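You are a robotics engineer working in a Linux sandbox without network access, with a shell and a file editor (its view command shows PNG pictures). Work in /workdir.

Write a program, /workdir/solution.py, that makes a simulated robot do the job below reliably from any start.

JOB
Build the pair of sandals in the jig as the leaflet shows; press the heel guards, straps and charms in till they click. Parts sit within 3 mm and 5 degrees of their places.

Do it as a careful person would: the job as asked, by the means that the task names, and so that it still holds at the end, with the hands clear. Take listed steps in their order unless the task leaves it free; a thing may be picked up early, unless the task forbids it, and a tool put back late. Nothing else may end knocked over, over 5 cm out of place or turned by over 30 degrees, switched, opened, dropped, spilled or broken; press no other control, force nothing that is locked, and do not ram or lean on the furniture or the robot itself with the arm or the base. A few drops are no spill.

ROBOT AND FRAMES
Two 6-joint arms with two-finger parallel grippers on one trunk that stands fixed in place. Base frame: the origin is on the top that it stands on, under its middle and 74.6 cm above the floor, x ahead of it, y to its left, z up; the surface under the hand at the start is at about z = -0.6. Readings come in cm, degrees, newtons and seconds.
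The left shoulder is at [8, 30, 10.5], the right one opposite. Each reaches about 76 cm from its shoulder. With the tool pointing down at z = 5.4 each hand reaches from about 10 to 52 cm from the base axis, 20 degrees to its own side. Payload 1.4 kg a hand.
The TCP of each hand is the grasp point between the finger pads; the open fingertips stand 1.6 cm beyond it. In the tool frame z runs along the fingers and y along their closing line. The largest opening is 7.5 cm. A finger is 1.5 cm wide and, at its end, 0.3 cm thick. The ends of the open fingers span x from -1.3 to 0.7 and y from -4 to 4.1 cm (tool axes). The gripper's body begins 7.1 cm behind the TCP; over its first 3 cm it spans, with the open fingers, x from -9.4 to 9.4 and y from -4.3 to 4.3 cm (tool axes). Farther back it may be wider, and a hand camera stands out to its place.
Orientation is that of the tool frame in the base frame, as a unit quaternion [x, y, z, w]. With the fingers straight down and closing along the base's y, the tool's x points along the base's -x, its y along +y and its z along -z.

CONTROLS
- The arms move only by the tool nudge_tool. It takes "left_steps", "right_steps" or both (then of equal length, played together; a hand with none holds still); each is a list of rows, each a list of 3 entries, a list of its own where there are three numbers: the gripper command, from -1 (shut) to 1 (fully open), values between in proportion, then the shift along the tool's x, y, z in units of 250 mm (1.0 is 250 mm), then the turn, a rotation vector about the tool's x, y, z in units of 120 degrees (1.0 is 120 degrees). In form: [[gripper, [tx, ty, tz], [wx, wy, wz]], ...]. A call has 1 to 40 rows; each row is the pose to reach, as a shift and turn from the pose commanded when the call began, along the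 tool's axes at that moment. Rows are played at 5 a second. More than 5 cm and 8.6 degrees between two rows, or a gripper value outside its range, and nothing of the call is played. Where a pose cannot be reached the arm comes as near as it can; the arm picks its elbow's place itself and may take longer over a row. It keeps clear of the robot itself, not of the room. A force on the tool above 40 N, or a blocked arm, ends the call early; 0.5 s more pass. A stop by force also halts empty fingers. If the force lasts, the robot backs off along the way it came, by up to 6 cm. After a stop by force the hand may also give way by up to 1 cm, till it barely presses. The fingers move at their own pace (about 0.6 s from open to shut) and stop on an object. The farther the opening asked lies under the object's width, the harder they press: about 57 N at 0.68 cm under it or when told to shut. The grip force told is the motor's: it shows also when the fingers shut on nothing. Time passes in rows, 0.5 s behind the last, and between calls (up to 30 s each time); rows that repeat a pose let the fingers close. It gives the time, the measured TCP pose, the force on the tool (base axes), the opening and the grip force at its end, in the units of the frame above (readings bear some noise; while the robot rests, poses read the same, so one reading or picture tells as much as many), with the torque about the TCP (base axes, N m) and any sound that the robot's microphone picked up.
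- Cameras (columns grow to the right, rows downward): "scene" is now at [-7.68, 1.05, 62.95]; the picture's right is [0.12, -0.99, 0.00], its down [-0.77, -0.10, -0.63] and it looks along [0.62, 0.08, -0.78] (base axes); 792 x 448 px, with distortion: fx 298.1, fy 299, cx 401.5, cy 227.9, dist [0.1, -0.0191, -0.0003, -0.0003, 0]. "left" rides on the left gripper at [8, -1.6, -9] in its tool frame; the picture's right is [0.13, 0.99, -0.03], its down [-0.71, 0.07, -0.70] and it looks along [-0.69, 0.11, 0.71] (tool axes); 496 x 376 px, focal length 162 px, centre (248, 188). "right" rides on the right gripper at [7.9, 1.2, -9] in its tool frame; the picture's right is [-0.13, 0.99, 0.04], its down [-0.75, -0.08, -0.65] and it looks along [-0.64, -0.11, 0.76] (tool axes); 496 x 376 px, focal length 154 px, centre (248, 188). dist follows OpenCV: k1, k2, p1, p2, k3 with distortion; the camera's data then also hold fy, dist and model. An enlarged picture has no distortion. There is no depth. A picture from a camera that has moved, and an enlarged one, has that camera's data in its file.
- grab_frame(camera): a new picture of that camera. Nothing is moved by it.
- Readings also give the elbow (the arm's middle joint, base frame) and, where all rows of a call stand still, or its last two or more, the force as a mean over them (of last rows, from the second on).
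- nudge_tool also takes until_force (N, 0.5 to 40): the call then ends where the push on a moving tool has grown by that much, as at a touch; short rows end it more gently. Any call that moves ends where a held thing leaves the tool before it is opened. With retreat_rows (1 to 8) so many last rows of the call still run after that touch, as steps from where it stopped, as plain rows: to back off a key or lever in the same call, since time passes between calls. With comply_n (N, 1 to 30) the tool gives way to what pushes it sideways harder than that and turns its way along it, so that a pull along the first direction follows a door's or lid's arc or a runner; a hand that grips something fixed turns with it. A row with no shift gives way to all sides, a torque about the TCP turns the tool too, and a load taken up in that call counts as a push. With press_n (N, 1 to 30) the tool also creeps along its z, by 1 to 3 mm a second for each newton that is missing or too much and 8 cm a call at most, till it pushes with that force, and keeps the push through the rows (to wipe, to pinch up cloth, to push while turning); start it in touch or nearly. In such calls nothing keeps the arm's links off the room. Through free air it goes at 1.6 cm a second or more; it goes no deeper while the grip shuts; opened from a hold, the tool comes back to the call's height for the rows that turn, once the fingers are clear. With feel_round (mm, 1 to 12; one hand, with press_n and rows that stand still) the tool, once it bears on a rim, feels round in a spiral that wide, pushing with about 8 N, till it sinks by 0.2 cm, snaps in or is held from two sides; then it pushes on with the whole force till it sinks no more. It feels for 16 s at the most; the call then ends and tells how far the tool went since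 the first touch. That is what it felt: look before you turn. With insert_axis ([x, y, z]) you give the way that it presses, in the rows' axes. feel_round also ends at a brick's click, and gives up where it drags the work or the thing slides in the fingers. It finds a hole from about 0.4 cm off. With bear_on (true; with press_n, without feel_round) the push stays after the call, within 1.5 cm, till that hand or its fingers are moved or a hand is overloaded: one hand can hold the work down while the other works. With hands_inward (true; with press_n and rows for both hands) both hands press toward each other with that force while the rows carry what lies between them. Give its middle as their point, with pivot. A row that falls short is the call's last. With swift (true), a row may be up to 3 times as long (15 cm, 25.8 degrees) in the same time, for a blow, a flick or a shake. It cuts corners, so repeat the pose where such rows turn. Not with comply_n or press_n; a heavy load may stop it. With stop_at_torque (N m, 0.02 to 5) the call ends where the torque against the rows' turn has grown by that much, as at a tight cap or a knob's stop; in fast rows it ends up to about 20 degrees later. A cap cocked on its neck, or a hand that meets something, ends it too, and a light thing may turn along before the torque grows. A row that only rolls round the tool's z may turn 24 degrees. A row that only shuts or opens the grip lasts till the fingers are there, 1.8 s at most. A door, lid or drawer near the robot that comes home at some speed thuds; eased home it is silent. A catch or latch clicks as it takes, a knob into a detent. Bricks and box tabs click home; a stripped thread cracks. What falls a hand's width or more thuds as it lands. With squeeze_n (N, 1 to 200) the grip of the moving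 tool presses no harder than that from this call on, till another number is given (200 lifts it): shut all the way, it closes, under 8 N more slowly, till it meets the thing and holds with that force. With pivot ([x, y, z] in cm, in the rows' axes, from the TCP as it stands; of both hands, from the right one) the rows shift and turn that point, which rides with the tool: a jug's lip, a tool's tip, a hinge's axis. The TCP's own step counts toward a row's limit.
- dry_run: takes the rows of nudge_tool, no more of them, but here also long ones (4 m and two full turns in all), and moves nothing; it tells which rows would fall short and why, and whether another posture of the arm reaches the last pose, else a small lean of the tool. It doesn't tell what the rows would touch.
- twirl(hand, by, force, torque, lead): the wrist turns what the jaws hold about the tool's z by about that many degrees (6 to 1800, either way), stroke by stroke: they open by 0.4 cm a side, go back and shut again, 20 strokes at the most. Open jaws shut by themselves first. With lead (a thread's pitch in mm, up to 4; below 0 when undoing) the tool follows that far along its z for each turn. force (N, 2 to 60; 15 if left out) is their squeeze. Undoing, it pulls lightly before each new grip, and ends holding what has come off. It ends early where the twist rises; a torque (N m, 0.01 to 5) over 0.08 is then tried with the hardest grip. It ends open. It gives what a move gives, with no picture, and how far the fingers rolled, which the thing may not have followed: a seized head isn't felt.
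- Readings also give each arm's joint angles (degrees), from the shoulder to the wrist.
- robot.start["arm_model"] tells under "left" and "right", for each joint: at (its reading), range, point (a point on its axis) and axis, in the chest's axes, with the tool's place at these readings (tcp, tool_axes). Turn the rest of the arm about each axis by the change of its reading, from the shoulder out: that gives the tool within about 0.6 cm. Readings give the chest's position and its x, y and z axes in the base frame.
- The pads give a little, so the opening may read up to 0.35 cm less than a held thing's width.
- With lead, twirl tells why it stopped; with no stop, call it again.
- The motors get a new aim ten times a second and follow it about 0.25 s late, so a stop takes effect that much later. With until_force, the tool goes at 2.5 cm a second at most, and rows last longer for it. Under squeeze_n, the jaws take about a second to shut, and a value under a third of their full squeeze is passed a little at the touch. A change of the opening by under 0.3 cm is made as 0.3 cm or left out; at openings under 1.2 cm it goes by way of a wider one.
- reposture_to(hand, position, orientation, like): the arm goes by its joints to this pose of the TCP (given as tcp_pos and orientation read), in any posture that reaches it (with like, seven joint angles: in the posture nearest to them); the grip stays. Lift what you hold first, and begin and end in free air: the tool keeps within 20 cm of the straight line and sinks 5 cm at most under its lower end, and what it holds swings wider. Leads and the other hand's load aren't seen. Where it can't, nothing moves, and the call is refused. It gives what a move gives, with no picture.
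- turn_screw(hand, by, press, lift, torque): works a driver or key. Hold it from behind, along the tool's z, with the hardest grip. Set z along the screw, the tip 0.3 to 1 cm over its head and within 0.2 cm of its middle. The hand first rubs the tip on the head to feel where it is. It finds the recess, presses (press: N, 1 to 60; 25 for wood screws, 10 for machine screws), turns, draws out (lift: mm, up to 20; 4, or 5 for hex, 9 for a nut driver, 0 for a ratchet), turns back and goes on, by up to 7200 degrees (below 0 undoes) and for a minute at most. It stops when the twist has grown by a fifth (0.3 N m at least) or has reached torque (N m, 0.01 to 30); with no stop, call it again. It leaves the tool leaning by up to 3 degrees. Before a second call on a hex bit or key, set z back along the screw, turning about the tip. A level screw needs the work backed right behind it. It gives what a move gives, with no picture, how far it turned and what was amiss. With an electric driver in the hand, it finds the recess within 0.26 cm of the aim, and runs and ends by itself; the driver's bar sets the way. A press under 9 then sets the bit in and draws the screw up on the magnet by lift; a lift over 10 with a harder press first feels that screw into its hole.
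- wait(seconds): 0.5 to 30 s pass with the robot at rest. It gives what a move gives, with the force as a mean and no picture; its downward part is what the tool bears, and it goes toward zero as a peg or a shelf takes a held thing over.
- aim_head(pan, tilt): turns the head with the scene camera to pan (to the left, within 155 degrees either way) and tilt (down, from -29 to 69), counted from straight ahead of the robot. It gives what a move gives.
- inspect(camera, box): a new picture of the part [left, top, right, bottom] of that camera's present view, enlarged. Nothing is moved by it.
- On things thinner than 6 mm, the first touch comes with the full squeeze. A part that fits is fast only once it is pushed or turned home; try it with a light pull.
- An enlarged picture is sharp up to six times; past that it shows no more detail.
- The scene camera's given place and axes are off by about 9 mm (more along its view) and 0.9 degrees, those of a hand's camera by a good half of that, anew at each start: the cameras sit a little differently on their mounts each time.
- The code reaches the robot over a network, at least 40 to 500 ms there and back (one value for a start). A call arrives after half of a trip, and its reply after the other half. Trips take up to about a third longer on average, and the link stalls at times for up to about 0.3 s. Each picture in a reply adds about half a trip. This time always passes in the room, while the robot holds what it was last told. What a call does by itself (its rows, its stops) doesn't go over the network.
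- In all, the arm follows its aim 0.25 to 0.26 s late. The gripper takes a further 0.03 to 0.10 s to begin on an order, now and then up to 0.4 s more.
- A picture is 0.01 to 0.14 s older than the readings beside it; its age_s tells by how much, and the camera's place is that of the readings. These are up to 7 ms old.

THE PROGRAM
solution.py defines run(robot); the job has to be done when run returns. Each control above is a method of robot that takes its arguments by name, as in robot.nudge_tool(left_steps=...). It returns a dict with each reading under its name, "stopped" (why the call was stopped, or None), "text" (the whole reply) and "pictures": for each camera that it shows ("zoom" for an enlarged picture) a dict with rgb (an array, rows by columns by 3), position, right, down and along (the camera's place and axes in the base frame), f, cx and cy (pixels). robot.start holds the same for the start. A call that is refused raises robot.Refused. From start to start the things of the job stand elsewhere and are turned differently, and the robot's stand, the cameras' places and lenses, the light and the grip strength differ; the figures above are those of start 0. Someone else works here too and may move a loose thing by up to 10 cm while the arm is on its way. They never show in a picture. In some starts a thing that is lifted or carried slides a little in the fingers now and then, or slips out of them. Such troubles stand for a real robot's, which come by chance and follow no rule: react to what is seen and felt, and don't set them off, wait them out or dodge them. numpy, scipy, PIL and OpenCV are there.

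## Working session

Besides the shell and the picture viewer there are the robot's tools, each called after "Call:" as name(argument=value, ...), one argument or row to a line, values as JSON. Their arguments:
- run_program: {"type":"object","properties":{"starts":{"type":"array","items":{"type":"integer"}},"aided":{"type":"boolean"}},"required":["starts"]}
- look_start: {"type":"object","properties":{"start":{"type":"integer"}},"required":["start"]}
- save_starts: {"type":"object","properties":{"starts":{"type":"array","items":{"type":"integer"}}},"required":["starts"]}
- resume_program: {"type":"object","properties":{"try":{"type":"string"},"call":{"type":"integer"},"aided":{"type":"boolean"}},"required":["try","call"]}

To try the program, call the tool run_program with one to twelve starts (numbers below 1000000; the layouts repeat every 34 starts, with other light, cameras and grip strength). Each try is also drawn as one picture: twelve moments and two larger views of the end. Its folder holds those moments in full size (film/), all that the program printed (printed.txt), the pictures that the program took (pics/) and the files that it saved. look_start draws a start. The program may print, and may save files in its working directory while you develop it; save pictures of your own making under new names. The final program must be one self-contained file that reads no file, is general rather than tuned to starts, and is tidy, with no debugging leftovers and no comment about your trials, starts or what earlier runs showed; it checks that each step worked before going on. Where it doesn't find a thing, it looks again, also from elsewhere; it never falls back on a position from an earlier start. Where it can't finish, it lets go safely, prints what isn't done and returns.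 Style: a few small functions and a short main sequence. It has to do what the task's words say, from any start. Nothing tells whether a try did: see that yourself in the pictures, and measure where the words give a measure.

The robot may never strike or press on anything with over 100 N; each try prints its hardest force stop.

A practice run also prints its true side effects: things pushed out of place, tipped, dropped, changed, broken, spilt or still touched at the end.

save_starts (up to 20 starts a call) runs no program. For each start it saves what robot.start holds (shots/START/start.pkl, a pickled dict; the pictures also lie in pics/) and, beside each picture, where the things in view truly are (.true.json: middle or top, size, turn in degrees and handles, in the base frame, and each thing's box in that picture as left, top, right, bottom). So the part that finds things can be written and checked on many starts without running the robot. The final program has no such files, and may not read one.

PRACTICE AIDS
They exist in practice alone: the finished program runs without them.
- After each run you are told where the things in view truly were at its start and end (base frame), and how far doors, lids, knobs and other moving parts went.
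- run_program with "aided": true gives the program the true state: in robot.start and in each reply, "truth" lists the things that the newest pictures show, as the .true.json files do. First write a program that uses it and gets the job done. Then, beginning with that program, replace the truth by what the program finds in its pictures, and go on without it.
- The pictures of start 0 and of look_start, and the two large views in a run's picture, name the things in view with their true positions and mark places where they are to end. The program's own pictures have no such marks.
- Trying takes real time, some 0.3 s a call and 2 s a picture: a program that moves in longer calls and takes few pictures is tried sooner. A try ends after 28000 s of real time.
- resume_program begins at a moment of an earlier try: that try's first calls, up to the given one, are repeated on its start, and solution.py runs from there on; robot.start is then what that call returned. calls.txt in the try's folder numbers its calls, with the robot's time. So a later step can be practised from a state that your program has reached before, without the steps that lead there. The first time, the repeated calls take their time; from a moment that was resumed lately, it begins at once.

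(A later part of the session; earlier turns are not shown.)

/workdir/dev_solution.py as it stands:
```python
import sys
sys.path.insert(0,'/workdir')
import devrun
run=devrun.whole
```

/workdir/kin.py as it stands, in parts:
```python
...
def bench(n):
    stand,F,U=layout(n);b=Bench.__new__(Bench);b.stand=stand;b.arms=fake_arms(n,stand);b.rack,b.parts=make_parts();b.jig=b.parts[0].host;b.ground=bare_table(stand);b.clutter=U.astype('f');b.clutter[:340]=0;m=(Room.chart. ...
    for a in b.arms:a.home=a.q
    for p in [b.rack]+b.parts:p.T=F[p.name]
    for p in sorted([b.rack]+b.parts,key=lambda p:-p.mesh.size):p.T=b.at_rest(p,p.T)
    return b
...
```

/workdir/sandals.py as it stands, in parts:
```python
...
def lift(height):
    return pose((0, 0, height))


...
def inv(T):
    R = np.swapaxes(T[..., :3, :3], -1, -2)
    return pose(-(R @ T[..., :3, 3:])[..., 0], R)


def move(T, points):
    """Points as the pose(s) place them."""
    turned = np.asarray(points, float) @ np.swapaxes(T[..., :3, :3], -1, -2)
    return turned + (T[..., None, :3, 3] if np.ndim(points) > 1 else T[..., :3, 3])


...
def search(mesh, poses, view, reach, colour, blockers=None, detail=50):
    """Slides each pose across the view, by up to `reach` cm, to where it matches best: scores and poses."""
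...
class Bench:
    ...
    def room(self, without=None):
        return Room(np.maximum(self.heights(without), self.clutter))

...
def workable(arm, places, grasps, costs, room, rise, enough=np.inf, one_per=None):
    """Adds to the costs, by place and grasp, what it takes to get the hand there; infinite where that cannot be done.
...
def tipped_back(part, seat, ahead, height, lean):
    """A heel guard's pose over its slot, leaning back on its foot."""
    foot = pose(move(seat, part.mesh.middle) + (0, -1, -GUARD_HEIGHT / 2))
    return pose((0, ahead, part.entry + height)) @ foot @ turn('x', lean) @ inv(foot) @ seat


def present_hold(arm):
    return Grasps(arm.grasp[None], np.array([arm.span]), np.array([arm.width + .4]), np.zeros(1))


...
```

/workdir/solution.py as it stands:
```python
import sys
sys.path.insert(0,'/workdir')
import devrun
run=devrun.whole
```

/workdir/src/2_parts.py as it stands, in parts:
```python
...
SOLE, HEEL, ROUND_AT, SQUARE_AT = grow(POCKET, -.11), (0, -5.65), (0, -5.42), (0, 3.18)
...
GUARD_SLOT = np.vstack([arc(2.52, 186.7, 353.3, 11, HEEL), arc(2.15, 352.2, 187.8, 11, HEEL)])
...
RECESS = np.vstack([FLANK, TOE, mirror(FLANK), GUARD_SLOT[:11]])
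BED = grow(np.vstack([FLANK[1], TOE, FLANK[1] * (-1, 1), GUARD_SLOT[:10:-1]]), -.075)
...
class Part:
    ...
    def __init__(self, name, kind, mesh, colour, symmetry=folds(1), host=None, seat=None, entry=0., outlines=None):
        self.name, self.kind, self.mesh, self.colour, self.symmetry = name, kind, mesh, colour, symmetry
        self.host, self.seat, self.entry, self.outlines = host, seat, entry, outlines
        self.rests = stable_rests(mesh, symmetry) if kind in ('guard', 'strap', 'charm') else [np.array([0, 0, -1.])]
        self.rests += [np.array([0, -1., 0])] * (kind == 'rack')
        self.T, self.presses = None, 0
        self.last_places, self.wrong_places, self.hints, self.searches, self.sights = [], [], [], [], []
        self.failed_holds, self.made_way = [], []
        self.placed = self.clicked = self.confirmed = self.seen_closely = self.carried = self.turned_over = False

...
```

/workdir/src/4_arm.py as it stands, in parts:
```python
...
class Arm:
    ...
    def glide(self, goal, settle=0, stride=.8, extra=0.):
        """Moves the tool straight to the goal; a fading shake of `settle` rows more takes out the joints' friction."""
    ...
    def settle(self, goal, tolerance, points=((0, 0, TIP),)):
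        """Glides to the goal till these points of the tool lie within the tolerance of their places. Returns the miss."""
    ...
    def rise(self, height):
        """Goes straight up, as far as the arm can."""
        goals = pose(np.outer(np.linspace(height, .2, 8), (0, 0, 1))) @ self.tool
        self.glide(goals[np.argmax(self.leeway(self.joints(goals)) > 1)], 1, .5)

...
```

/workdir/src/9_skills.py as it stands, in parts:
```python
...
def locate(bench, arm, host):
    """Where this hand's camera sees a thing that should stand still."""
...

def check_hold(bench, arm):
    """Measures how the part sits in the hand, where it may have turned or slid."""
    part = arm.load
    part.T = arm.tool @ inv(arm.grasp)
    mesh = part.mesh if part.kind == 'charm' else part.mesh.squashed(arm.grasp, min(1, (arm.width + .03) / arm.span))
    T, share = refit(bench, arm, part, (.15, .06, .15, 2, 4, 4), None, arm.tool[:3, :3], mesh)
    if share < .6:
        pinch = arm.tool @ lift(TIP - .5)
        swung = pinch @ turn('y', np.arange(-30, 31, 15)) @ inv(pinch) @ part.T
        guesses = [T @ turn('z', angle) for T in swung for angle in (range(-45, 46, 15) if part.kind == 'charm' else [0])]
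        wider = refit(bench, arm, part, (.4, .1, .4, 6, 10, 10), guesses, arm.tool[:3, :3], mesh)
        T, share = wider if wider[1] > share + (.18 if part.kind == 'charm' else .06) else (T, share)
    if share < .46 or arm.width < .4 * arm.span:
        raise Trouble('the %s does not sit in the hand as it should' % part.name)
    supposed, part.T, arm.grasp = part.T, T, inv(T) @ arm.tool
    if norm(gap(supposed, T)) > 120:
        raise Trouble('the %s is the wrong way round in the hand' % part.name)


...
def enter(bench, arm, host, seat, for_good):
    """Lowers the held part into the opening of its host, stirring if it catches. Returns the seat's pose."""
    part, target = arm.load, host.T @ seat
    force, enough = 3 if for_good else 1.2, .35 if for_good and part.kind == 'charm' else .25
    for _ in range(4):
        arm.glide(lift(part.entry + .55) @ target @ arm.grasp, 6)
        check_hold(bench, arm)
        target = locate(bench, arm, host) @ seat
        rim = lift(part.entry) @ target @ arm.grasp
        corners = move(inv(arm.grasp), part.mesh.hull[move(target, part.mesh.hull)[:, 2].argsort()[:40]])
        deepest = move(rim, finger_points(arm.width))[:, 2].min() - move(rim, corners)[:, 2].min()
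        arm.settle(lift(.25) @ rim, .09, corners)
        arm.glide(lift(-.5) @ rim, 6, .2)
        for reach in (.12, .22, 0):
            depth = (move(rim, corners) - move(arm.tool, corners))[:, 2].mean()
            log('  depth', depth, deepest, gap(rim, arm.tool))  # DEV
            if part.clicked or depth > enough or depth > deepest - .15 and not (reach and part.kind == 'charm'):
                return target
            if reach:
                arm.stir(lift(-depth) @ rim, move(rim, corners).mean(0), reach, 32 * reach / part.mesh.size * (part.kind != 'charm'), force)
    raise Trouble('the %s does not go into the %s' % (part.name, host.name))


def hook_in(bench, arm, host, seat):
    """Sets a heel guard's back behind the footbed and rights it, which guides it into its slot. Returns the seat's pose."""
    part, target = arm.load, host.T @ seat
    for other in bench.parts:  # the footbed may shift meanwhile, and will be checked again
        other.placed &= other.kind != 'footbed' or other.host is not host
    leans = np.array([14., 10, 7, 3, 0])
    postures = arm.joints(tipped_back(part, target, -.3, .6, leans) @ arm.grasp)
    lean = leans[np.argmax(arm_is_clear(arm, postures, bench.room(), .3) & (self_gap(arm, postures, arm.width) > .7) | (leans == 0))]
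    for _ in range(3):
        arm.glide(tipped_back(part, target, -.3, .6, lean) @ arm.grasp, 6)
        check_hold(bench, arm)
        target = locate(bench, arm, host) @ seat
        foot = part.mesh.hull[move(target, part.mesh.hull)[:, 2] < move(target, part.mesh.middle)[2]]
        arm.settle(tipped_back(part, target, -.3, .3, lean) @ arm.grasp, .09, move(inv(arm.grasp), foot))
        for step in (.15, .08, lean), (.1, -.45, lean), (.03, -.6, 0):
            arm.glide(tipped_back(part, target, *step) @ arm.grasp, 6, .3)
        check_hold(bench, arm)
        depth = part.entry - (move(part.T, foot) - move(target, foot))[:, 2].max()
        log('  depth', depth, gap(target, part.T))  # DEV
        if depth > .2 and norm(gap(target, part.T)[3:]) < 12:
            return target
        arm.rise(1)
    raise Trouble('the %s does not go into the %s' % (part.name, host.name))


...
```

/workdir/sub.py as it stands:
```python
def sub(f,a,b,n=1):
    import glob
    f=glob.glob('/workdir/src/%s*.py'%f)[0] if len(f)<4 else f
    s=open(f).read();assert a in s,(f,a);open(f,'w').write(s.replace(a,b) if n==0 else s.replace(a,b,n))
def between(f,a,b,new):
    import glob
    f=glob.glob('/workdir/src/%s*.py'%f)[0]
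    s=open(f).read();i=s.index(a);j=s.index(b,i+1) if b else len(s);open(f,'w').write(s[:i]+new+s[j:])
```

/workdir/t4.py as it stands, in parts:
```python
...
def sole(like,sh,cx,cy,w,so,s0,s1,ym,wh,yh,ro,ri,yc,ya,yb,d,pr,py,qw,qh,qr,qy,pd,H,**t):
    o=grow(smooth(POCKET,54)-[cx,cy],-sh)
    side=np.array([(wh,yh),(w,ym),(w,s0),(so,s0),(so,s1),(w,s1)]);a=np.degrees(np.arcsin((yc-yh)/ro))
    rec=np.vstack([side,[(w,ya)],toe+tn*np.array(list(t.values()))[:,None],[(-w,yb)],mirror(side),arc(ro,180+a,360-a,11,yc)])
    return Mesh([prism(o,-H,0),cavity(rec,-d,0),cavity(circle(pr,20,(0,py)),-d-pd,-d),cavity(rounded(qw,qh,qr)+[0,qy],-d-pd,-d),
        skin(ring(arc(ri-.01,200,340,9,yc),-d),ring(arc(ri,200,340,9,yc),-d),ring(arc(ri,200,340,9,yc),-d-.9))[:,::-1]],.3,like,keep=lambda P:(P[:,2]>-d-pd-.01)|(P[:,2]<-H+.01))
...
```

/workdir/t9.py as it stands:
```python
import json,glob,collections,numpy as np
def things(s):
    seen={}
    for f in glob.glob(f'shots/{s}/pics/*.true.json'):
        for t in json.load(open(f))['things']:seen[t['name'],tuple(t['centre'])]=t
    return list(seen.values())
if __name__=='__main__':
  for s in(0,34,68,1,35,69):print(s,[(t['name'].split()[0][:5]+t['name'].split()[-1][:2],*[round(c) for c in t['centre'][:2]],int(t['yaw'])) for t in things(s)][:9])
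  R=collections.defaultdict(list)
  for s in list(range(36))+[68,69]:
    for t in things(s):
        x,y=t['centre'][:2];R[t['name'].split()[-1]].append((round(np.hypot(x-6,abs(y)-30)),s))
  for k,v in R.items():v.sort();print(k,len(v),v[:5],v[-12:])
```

View /workdir/v/a.png

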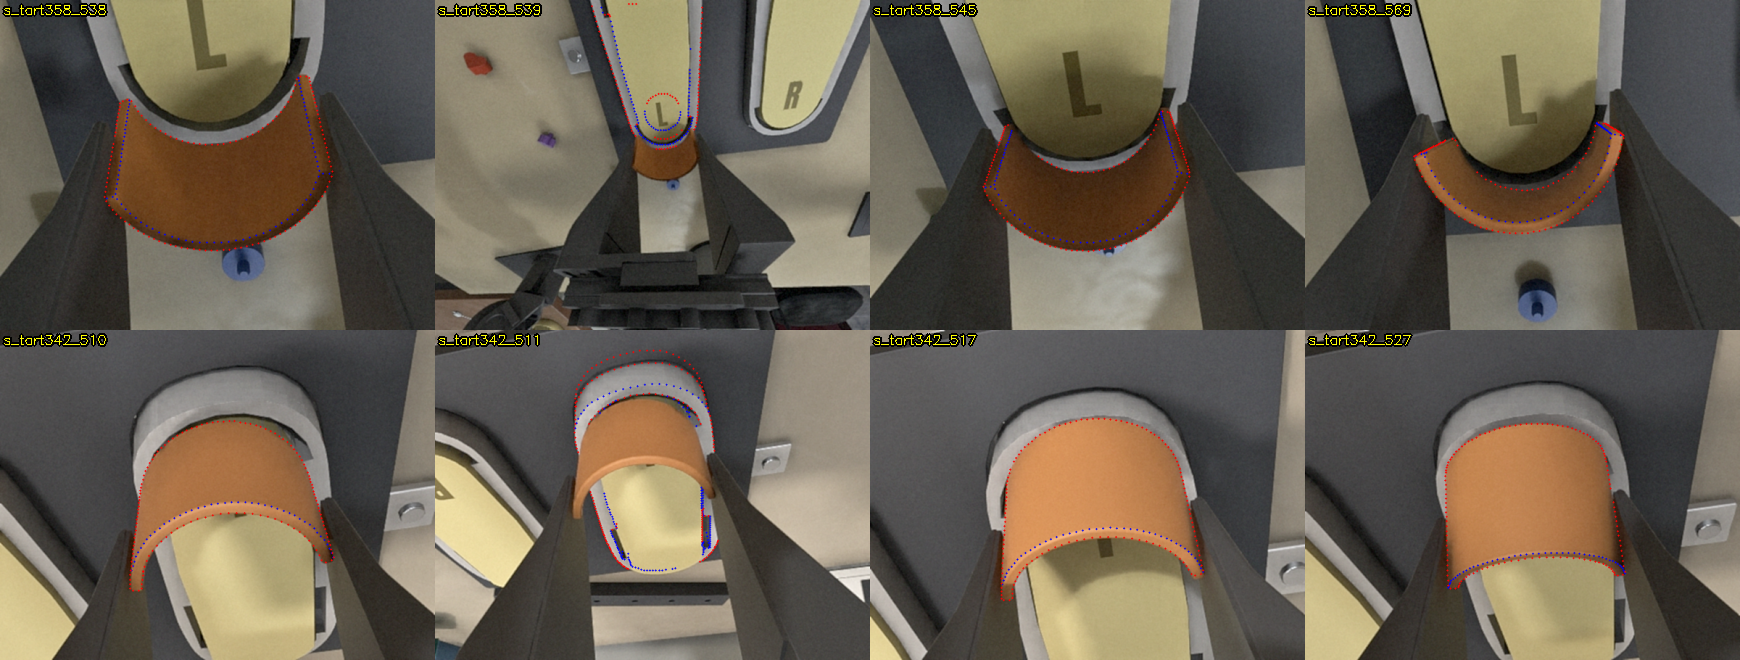

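```bash
cd /workdir; export OPENBLAS_NUM_THREADS=1; sed -n 20,26p src/2_parts.py; grep -n "def guard_mesh" -A4 src/2_parts.py; grep -n "def sole_mesh" -A12 src/2_parts.py; cat > t103.py <<'E'
import glob,re,sys,numpy as np
np.set_printoptions(precision=2,suppress=True,linewidth=200)
rows=[]
V=lambda l:np.array(re.findall(r'\[(.*?)\]',l)[-1].split(),float)
for r in sorted(sum((glob.glob('runs/%s*'%a) for a in sys.argv[1:]),[])):
    n=0
    for l in open(r+'/log.txt'):
        if ' direct ' in l:tool=float(re.search(r'tool \S+ (\S+)',l)[1]);pad=V(l.split(' w ')[0]);n=0
        if re.search(r'refit \w+ sole',l):sole=V(l)
        if ' settle ' in l:st=V(l)
        m=re.search(r'depth (\S+) \[',l)
        if m:rows.append((float(m[1]),*V(l)[[0,1,3,5]],*sole[:3],*st[:3],tool,*pad,n));n+=1
a=np.array(rows);ok=a[:,0]>.2
print('depth x y rx rz | sole xyz | settle xyz | tool pad n')
for s in (ok&(a[:,-1]==0),~ok&(a[:,-1]==0)):print(s.sum(),np.median(a[s],0),'\n   ',a[s].std(0))
print(np.sort(a[~ok,3]).round());print(a[~ok&(a[:,-1]==0)])
E
python3 t103.py 056 058 059
```

```text
PLATE, BOLTS = rounded(21, 21, .5), np.array([(-11.65, 0, 0), (11.65, 0, 0)])
POCKETS = POCKET + (5, 0), mirror(POCKET + (5, 0))
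JIG = Mesh([prism(PLATE, POCKET_FLOOR, JIG_TOP), prism(PLATE, 0, POCKET_FLOOR - .001),
            *(cavity(o, POCKET_FLOOR, JIG_TOP) for o in POCKETS)], .5, lambda p: abs(p[:, 2] - POCKET_FLOOR + .001) > 1e-4)
BED_HEIGHT, CUSHION_HEIGHT, GUARD_HEIGHT, STRAP_HEIGHT, RACK_HEIGHT, HEAD, PEG, PEG_WIDTH = .85, .7, 3.56, 4.56, 1.29, .8, .6, .48
ROUND, SQUARE = circle(1.484, 24), rounded(3.37, 2.97, .78)
RACK_HOLES = [(3.6 * k - 9, 0) for k in range(6)]
43:def guard_mesh():
44-    section = np.array([(2.215, GUARD_HEIGHT), (2.485, GUARD_HEIGHT), (2.485, 0), (2.215, 0)])
45-    return Mesh([loft(*[np.c_[np.outer(section[:, 0], way), section[:, 1]] for way in arc(1, 190.2, 349.8, 13)])], .15)
46-
47-
29:def sole_mesh(flip):
30-    def shown(points):
31-        on_floor = [cv2.pointPolygonTest(flip(BED).astype('f'), point[:2], True) > -.2 for point in points]
32-        return (abs(points[:, 2] + WELL_DEPTH + .001) > 1e-4) & (on_floor | (abs(points[:, 2] + RECESS_DEPTH) > 1e-4))
33-    wells = [cavity(o, -WELL_DEPTH, -RECESS_DEPTH) for o in (circle(1.555, 20, ROUND_AT), rounded(3.49, 3.12, .86) + SQUARE_AT)]
34-    slots = [cavity(grow(o, -.002), -WELL_DEPTH - .001, -RECESS_DEPTH) for o in (STRAP_SLOT, mirror(STRAP_SLOT), GUARD_SLOT)]
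35-    layers = [prism(flip(SOLE), -WELL_DEPTH, 0), prism(flip(SOLE), -SOLE_HEIGHT, -WELL_DEPTH - .001)]
36-    return Mesh([*layers, cavity(flip(RECESS), -RECESS_DEPTH, 0), *wells, *slots], .25, shown, [ring(flip(RECESS), -RECESS_DEPTH)])
37-
38-
39-def footbed_mesh(flip, letter):
40-    return Mesh([prism(flip(BED), 0, BED_HEIGHT), cavity(np.array(letter), BED_HEIGHT - .005, BED_HEIGHT)], .25)
41-
depth x y rx rz | sole xyz | settle xyz | tool pad n
90 [ 0.46  0.    0.03  0.49  0.04  0.02 -0.06 -0.01  0.    0.    0.    0.    1.28  1.4   0.  ] 
    [0.1  0.07 0.08 1.74 1.22 0.09 0.09 0.09 0.05 0.05 0.06 7.39 0.67 0.2  0.  ]
25 [-0.12 -0.01 -0.13 -9.55 -0.41 -0.04 -0.08  0.    0.    0.01 -0.03  0.    1.28  1.4   0.  ] 
    [0.2  0.14 0.37 4.56 2.11 0.09 0.1  0.17 0.04 0.06 0.1  7.   0.88 0.18 0.  ]
[-31. -25. -21. -20. -19. -19. -18. -18. -18. -17. -17. -16. -16. -16. -14. -13. -13. -13. -12. -12. -11. -11. -11. -11. -10. -10. -10. -10. -10. -10.  -9.  -9.  -8.  -8.  -8.  -8.  -8.  -8.  -7.
  -7.  -6.  -6.  -2.  -1.  -1.  -0.   3.  10.  14.  16.]
[[ -0.02   0.08  -0.28 -10.07   0.84  -0.04  -0.    -0.02  -0.01   0.02  -0.01   0.     1.28   1.4    0.  ]
 [ -0.19   0.12  -0.09  -8.26  -7.31   0.11  -0.1    0.16   0.    -0.04  -0.    15.     1.58   1.04   0.  ]
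 [  0.15  -0.02   0.14  -0.13   0.17   0.17  -0.09   0.06  -0.06   0.05  -0.09   0.     1.28   1.4    0.  ]
 [ -0.13   0.16   0.35  -7.87   1.19  -0.09  -0.11   0.05  -0.02   0.01  -0.12   5.     1.39   1.29   0.  ]
 [ -0.45  -0.25   0.91 -20.65   0.02  -0.13  -0.11   0.13  -0.05   0.05   0.04   0.     1.28   1.4    0.  ]
 [ -0.24   0.09  -0.09  -8.4    2.63  -0.04  -0.07  -0.08  -0.01  -0.04  -0.19  15.    -1.44   1.04   0.  ]
 [  0.09   0.04  -0.1   -5.65  -1.63  -0.02   0.11   0.06   0.    -0.11  -0.03   0.     1.28   1.4    0.  ]
 [ -0.12  -0.19  -0.31 -11.1   -1.77  -0.1   -0.13  -0.13  -0.01  -0.01   0.     0.     1.28   1.4    0.  ]
 [ -0.8   -0.01  -0.1   -2.13  -0.53  -0.28   0.22  -0.78  -0.01   0.2    0.41  10.    -1.35   1.17   0.  ]
 [ -0.19  -0.01   0.13  -1.08  -0.3   -0.03   0.15  -0.04   0.02  -0.03   0.06   0.     1.28   1.4    0.  ]
 [ -0.06   0.09   0.39 -10.15  -1.77   0.05  -0.01  -0.05  -0.06  -0.01  -0.03   0.     1.28   1.4    0.  ]
 [ -0.15  -0.17  -0.3   -7.26  -0.55  -0.16  -0.16  -0.03   0.03   0.05  -0.08  25.     1.72   0.76   0.  ]
 [ -0.06   0.01   0.27  -7.61   0.56  -0.07  -0.05   0.     0.05  -0.03   0.05   5.     1.39   1.29   0.  ]
 [ -0.12  -0.08  -0.33 -10.24   0.7    0.03  -0.03   0.     0.01   0.07  -0.07   0.     1.28   1.4    0.  ]
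 [ -0.44  -0.16  -0.73 -15.71  -0.77  -0.08  -0.1    0.13  -0.05   0.01  -0.07  15.     1.58   1.04   0.  ]
 [  0.03   0.24  -0.32  -7.66   2.74   0.11  -0.08   0.05   0.04   0.07   0.04   0.     1.28   1.4    0.  ]
 [ -0.11  -0.17  -0.31 -10.19  -0.41  -0.09  -0.07  -0.01   0.01   0.01   0.01   0.     1.28   1.4    0.  ]
 [ -0.42  -0.32  -0.52 -18.35  -3.14  -0.06  -0.1    0.11   0.05  -0.05  -0.03  15.     1.58   1.04   0.  ]
 [ -0.13   0.    -0.13  -6.62   0.62  -0.08  -0.11  -0.    -0.03  -0.03   0.02  10.     1.49   1.17   0.  ]
 [ -0.11  -0.08   0.41  -9.66  -2.49  -0.05   0.02  -0.08   0.05  -0.04   0.04   0.     1.28   1.4    0.  ]
 [ -0.08   0.07  -0.57 -12.51  -2.44  -0.04   0.08   0.09   0.01   0.     0.01   0.    -1.14   1.4    0.  ]
 [  0.    -0.01  -0.18  -9.55   1.82   0.01  -0.1   -0.02  -0.05   0.05  -0.05   0.     1.28   1.4    0.  ]
 [ -0.13   0.03   0.43 -11.31  -3.75  -0.03   0.12   0.11  -0.03  -0.05  -0.05   0.     1.28   1.4    0.  ]
 [  0.03  -0.23  -0.26  -7.75  -0.8   -0.02  -0.2    0.01   0.05   0.06  -0.05   5.     1.17   1.5    0.  ]
 [ -0.2   -0.15  -0.28 -11.9    0.49   0.03  -0.12   0.02   0.08   0.06  -0.04  10.     1.49   1.17   0.  ]]
```

```bash
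cd /workdir; sed -n 1,19p src/2_parts.py | cut -c1-220; python3 - <<'E'
from sandals import *
print(BED[:,1].min(),RECESS[:,1].min(),SOLE[:,1].min(),GUARD_SLOT[:,1].min(),-5.63-2.485,-5.63-2.215,BED[:,1].max(),RECESS[:,1].max())
E
```

```text
# ------------------------------------------------------------------ the jig and the parts (right foot)

JIG_TOP, POCKET_FLOOR, SOLE_HEIGHT = .98, .37, 2.09
POCKET = smooth(np.array([
    (-.2, -8.65), (1.45, -8.4), (2.75, -7.12), (3.12, -5.05), (3.35, -2.03), (3.58, .98), (3.6, 4.01), (3.01, 6.46),
    (1.53, 8.13), (-.4, 8.58), (-2.18, 7.96), (-3.24, 6.32), (-3.55, 3.97), (-3.48, 1.01), (-3.26, -1.99),
    (-3.06, -5), (-2.75, -6.99), (-1.76, -8.24)]), 54)
SOLE, HEEL, ROUND_AT, SQUARE_AT = grow(POCKET, -.11), (0, -5.65), (0, -5.42), (0, 3.18)
RECESS_DEPTH, WELL_DEPTH = .5, 1.29
TOE = np.array([(2.53, 6.1), (2.13, 6.81), (1.53, 7.43), (.815, 7.84), (-.1, 8.02), (-1.05, 7.9), (-1.88, 7.48), (-2.53, 6.63)])
STRAP_SLOT = np.array([(2.53, 1.33), (2.93, 1.33), (2.93, 5.43), (2.53, 5.43)])
GUARD_SLOT = np.vstack([arc(2.52, 186.7, 353.3, 11, HEEL), arc(2.15, 352.2, 187.8, 11, HEEL)])
FLANK = np.vstack([GUARD_SLOT[11], (2.53, -1.45), STRAP_SLOT])
RECESS = np.vstack([FLANK, TOE, mirror(FLANK), GUARD_SLOT[:11]])
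BED = grow(np.vstack([FLANK[1], TOE, FLANK[1] * (-1, 1), GUARD_SLOT[:10:-1]]), -.075)
LETTERS = {'left': [(-.36, -6.15), (.4, -6.15), (.4, -5.86), (0, -5.86), (0, -4.22), (-.36, -4.22)],
           'right': [(-.45, -6.15), (-.1, -6.15), (-.1, -5.3), (.1, -5.3), (.1, -6.15), (.47, -6.15), (.47, -4.4), (.3, -4.22), (-.45, -4.22)]}
-7.724221480568836 -8.17 -8.546398188433972 -8.17 -8.115 -7.845 7.944074990574106 8.02
```

```bash
cd /workdir; export OPENBLAS_NUM_THREADS=1; grep -n "LEAST_GAP" src/4_arm.py; python3 - <<'E'
from sub import *
between('9_','''    leans = np.array([14., 10, 7, 3, 0])''','''        check_hold(bench, arm)
        depth = part.entry''','''    for tried in range(3):
        lean, possible = best_lean(bench, arm, target)
        if tried and not possible:
            break
        arm.glide(tipped_back(part, target, -.3, .6, lean) @ arm.grasp, 6)
        check_hold(bench, arm)
        target = locate(bench, arm, host) @ seat
        aim = lift((0, .2, -.2)[part.misses % 3]) @ target
        foot = part.mesh.hull[move(target, part.mesh.hull)[:, 2] < move(target, part.mesh.middle)[2]]
        arm.settle(tipped_back(part, aim, -.3, .3, lean) @ arm.grasp, .09, move(inv(arm.grasp), foot))
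        for T in tipped_back(part, aim, .15, .08, lean), tipped_back(part, target, .13, -.45, lean), tipped_back(part, target, .03, -.6, 0):
            arm.glide(T @ arm.grasp, 6, .3)
''')
sub('9_','''            return target
        arm.rise(1)
''','''            return target
        part.misses += 1
        arm.rise(1)
''')
sub('9_','def hook_in(','''def best_lean(bench, arm, seat):
    """How far the hand can tip the held heel guard back over its slot, and whether it can hold it there at all."""
    leans = np.array([14., 10, 7, 3, 0])
    costs = workable(arm, tipped_back(arm.load, seat, 0, 0, leans), present_hold(arm), -leans[:, None], bench.room(), .6)[:, 0]
    return leans[np.minimum(costs, 99 + leans).argmin()], np.isfinite(costs).any()


def hook_in(''')
sub('2_',"self.T, self.presses = None, 0","self.T, self.presses, self.misses = None, 0, 0")
E
./build.sh; sed -n '/^def best_lean/,/^def put/p' src/9_skills.py; cat K; (time ./K "21 5 18 30" "3 9 12 33") 2>&1 | grep -v Warn | grep -v "ret\b\|return" | cut -c1-300
```

```text
11:LEAST_GAP = .2  # how near a hand is planned to come to where the robot would stop it, to keep clear of itself
101:        self.barred, self.least_gap = [], LEAST_GAP
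def best_lean(bench, arm, seat):
    """How far the hand can tip the held heel guard back over its slot, and whether it can hold it there at all."""
    leans = np.array([14., 10, 7, 3, 0])
    costs = workable(arm, tipped_back(arm.load, seat, 0, 0, leans), present_hold(arm), -leans[:, None], bench.room(), .6)[:, 0]
    return leans[np.minimum(costs, 99 + leans).argmin()], np.isfinite(costs).any()


def hook_in(bench, arm, host, seat):
    """Sets a heel guard's back behind the footbed and rights it, which guides it into its slot. Returns the seat's pose."""
    part, target = arm.load, host.T @ seat
    for other in bench.parts:  # the footbed may shift meanwhile, and will be checked again
        other.placed &= other.kind != 'footbed' or other.host is not host
    for tried in range(3):
        lean, possible = best_lean(bench, arm, target)
        if tried and not possible:
            break
        arm.glide(tipped_back(part, target, -.3, .6, lean) @ arm.grasp, 6)
        check_hold(bench, arm)
        target = locate(bench, arm, host) @ seat
        aim = lift((0, .2, -.2)[part.misses % 3]) @ target
        foot = part.mesh.hull[move(target, part.mesh.hull)[:, 2] < move(target, part.mesh.middle)[2]]
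        arm.settle(tipped_back(part, aim, -.3, .3, lean) @ arm.grasp, .09, move(inv(arm.grasp), foot))
        for T in tipped_back(part, aim, .15, .08, lean), tipped_back(part, target, .13, -.45, lean), tipped_back(part, target, .03, -.6, 0):
            arm.glide(T @ arm.grasp, 6, .3)
        check_hold(bench, arm)
        depth = part.entry - (move(part.T, foot) - move(target, foot))[:, 2].max()
        log('  depth', depth, gap(target, part.T))  # DEV
        if depth > .2 and norm(gap(target, part.T)[3:]) < 12:
            return target
        part.misses += 1
        arm.rise(1)
    raise Trouble('the %s does not go into the %s' % (part.name, host.name))


def put(bench, plan):
#!/bin/bash
# K "layouts A" "layouts B" [flags] : two offline planner runs side by side
export OPENBLAS_NUM_THREADS=1; cd /workdir
(timeout 560 python3 kin.py $1 $3 > /tmp/k1.txt 2>&1 & timeout 560 python3 kin.py $2 $3 > /tmp/k2.txt 2>&1; wait); cat /tmp/k1.txt /tmp/k2.txt | grep -v "^ direct" | sed 's/\([0-9]\)\.[0-9]*/\1/g; s/  */ /g; s/pad.*//; s/ charm//; s/ heel//' | cut -c1-220
21 256s 58 moves FAIL orange guard: set() FAIL teal guard: set() FAIL orange strap: {'the it is not in its seat'} FAIL teal strap: {'the it is not in its seat'} FAIL white cloud: {'nohand it', 'the it is not in its seat'
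5 223s 60 moves [1 shove left sole] [1 shove right sole] FAIL orange guard: set() FAIL teal guard: set() FAIL orange strap: {'the it is not in its seat'} FAIL teal strap: {'the it is not in its seat'} FAIL white cloud: {
3 235s 57 moves FAIL orange guard: set() FAIL teal guard: set() FAIL orange strap: {'the it is not in its seat'} FAIL teal strap: {'the it is not in its seat'} FAIL white cloud: {'the it is not in its seat', 'nohand it'}
9 208s 55 moves FAIL orange guard: set() FAIL teal guard: set() FAIL orange strap: {'the it is not in its seat'} FAIL teal strap: {'the it is not in its seat'} FAIL white cloud: {'the it is not in its seat', 'nohand it'}

real	9m20.026s
user	18m4.226s
sys	0m15.405s
```

```bash
cd /workdir; grep -n "clicked\|hook_in\|press" kin.py | cut -c1-220
```

```text
14:def press(a,T,p,force):a.clicked=force>10;return a.clicked
15:S.press=press
```

```bash
cd /workdir; sed -i 's/^def press(a,T,p,force):.*/def press(a,T,p,force):a.handled.clicked=force>10/' kin.py; (time ./K "21 5 18 30" "3 9 12 33") 2>&1 | grep -v Warn | grep -v "ret\b\|return" | cut -c1-300; awk 'length>140' sandals.py | grep -v "# DEV" | wc -l;  awk 'length>130' sandals.py | grep -v "# DEV" | wc -l; awk 'length>120' sandals.py | grep -v "# DEV" | wc -l; df -h /workdir | tail -1; du -sh runs
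```

```text
21 44s 28 moves 
5 72s 34 moves [1 shove left sole] [1 shove right sole]
18 73s 33 moves [1 shove teal guard]
30 47s 31 moves [1 shove left sole]
3 45s 29 moves 
9 52s 33 moves 
12 43s 28 moves [1 shove left sole]
33 56s 31 moves 

real	3m58.674s
user	7m3.550s
sys	0m6.753s
17
48
132
/dev/vda        252G   20G   62G  25% /
18G	runs
```

```bash
cd /workdir; cp -r src src_060; cp dev_solution.py solution.py; rm -rf runs/0[0-4]*/pics runs/05[0-7]*/pics
```

```text
(no output)
```

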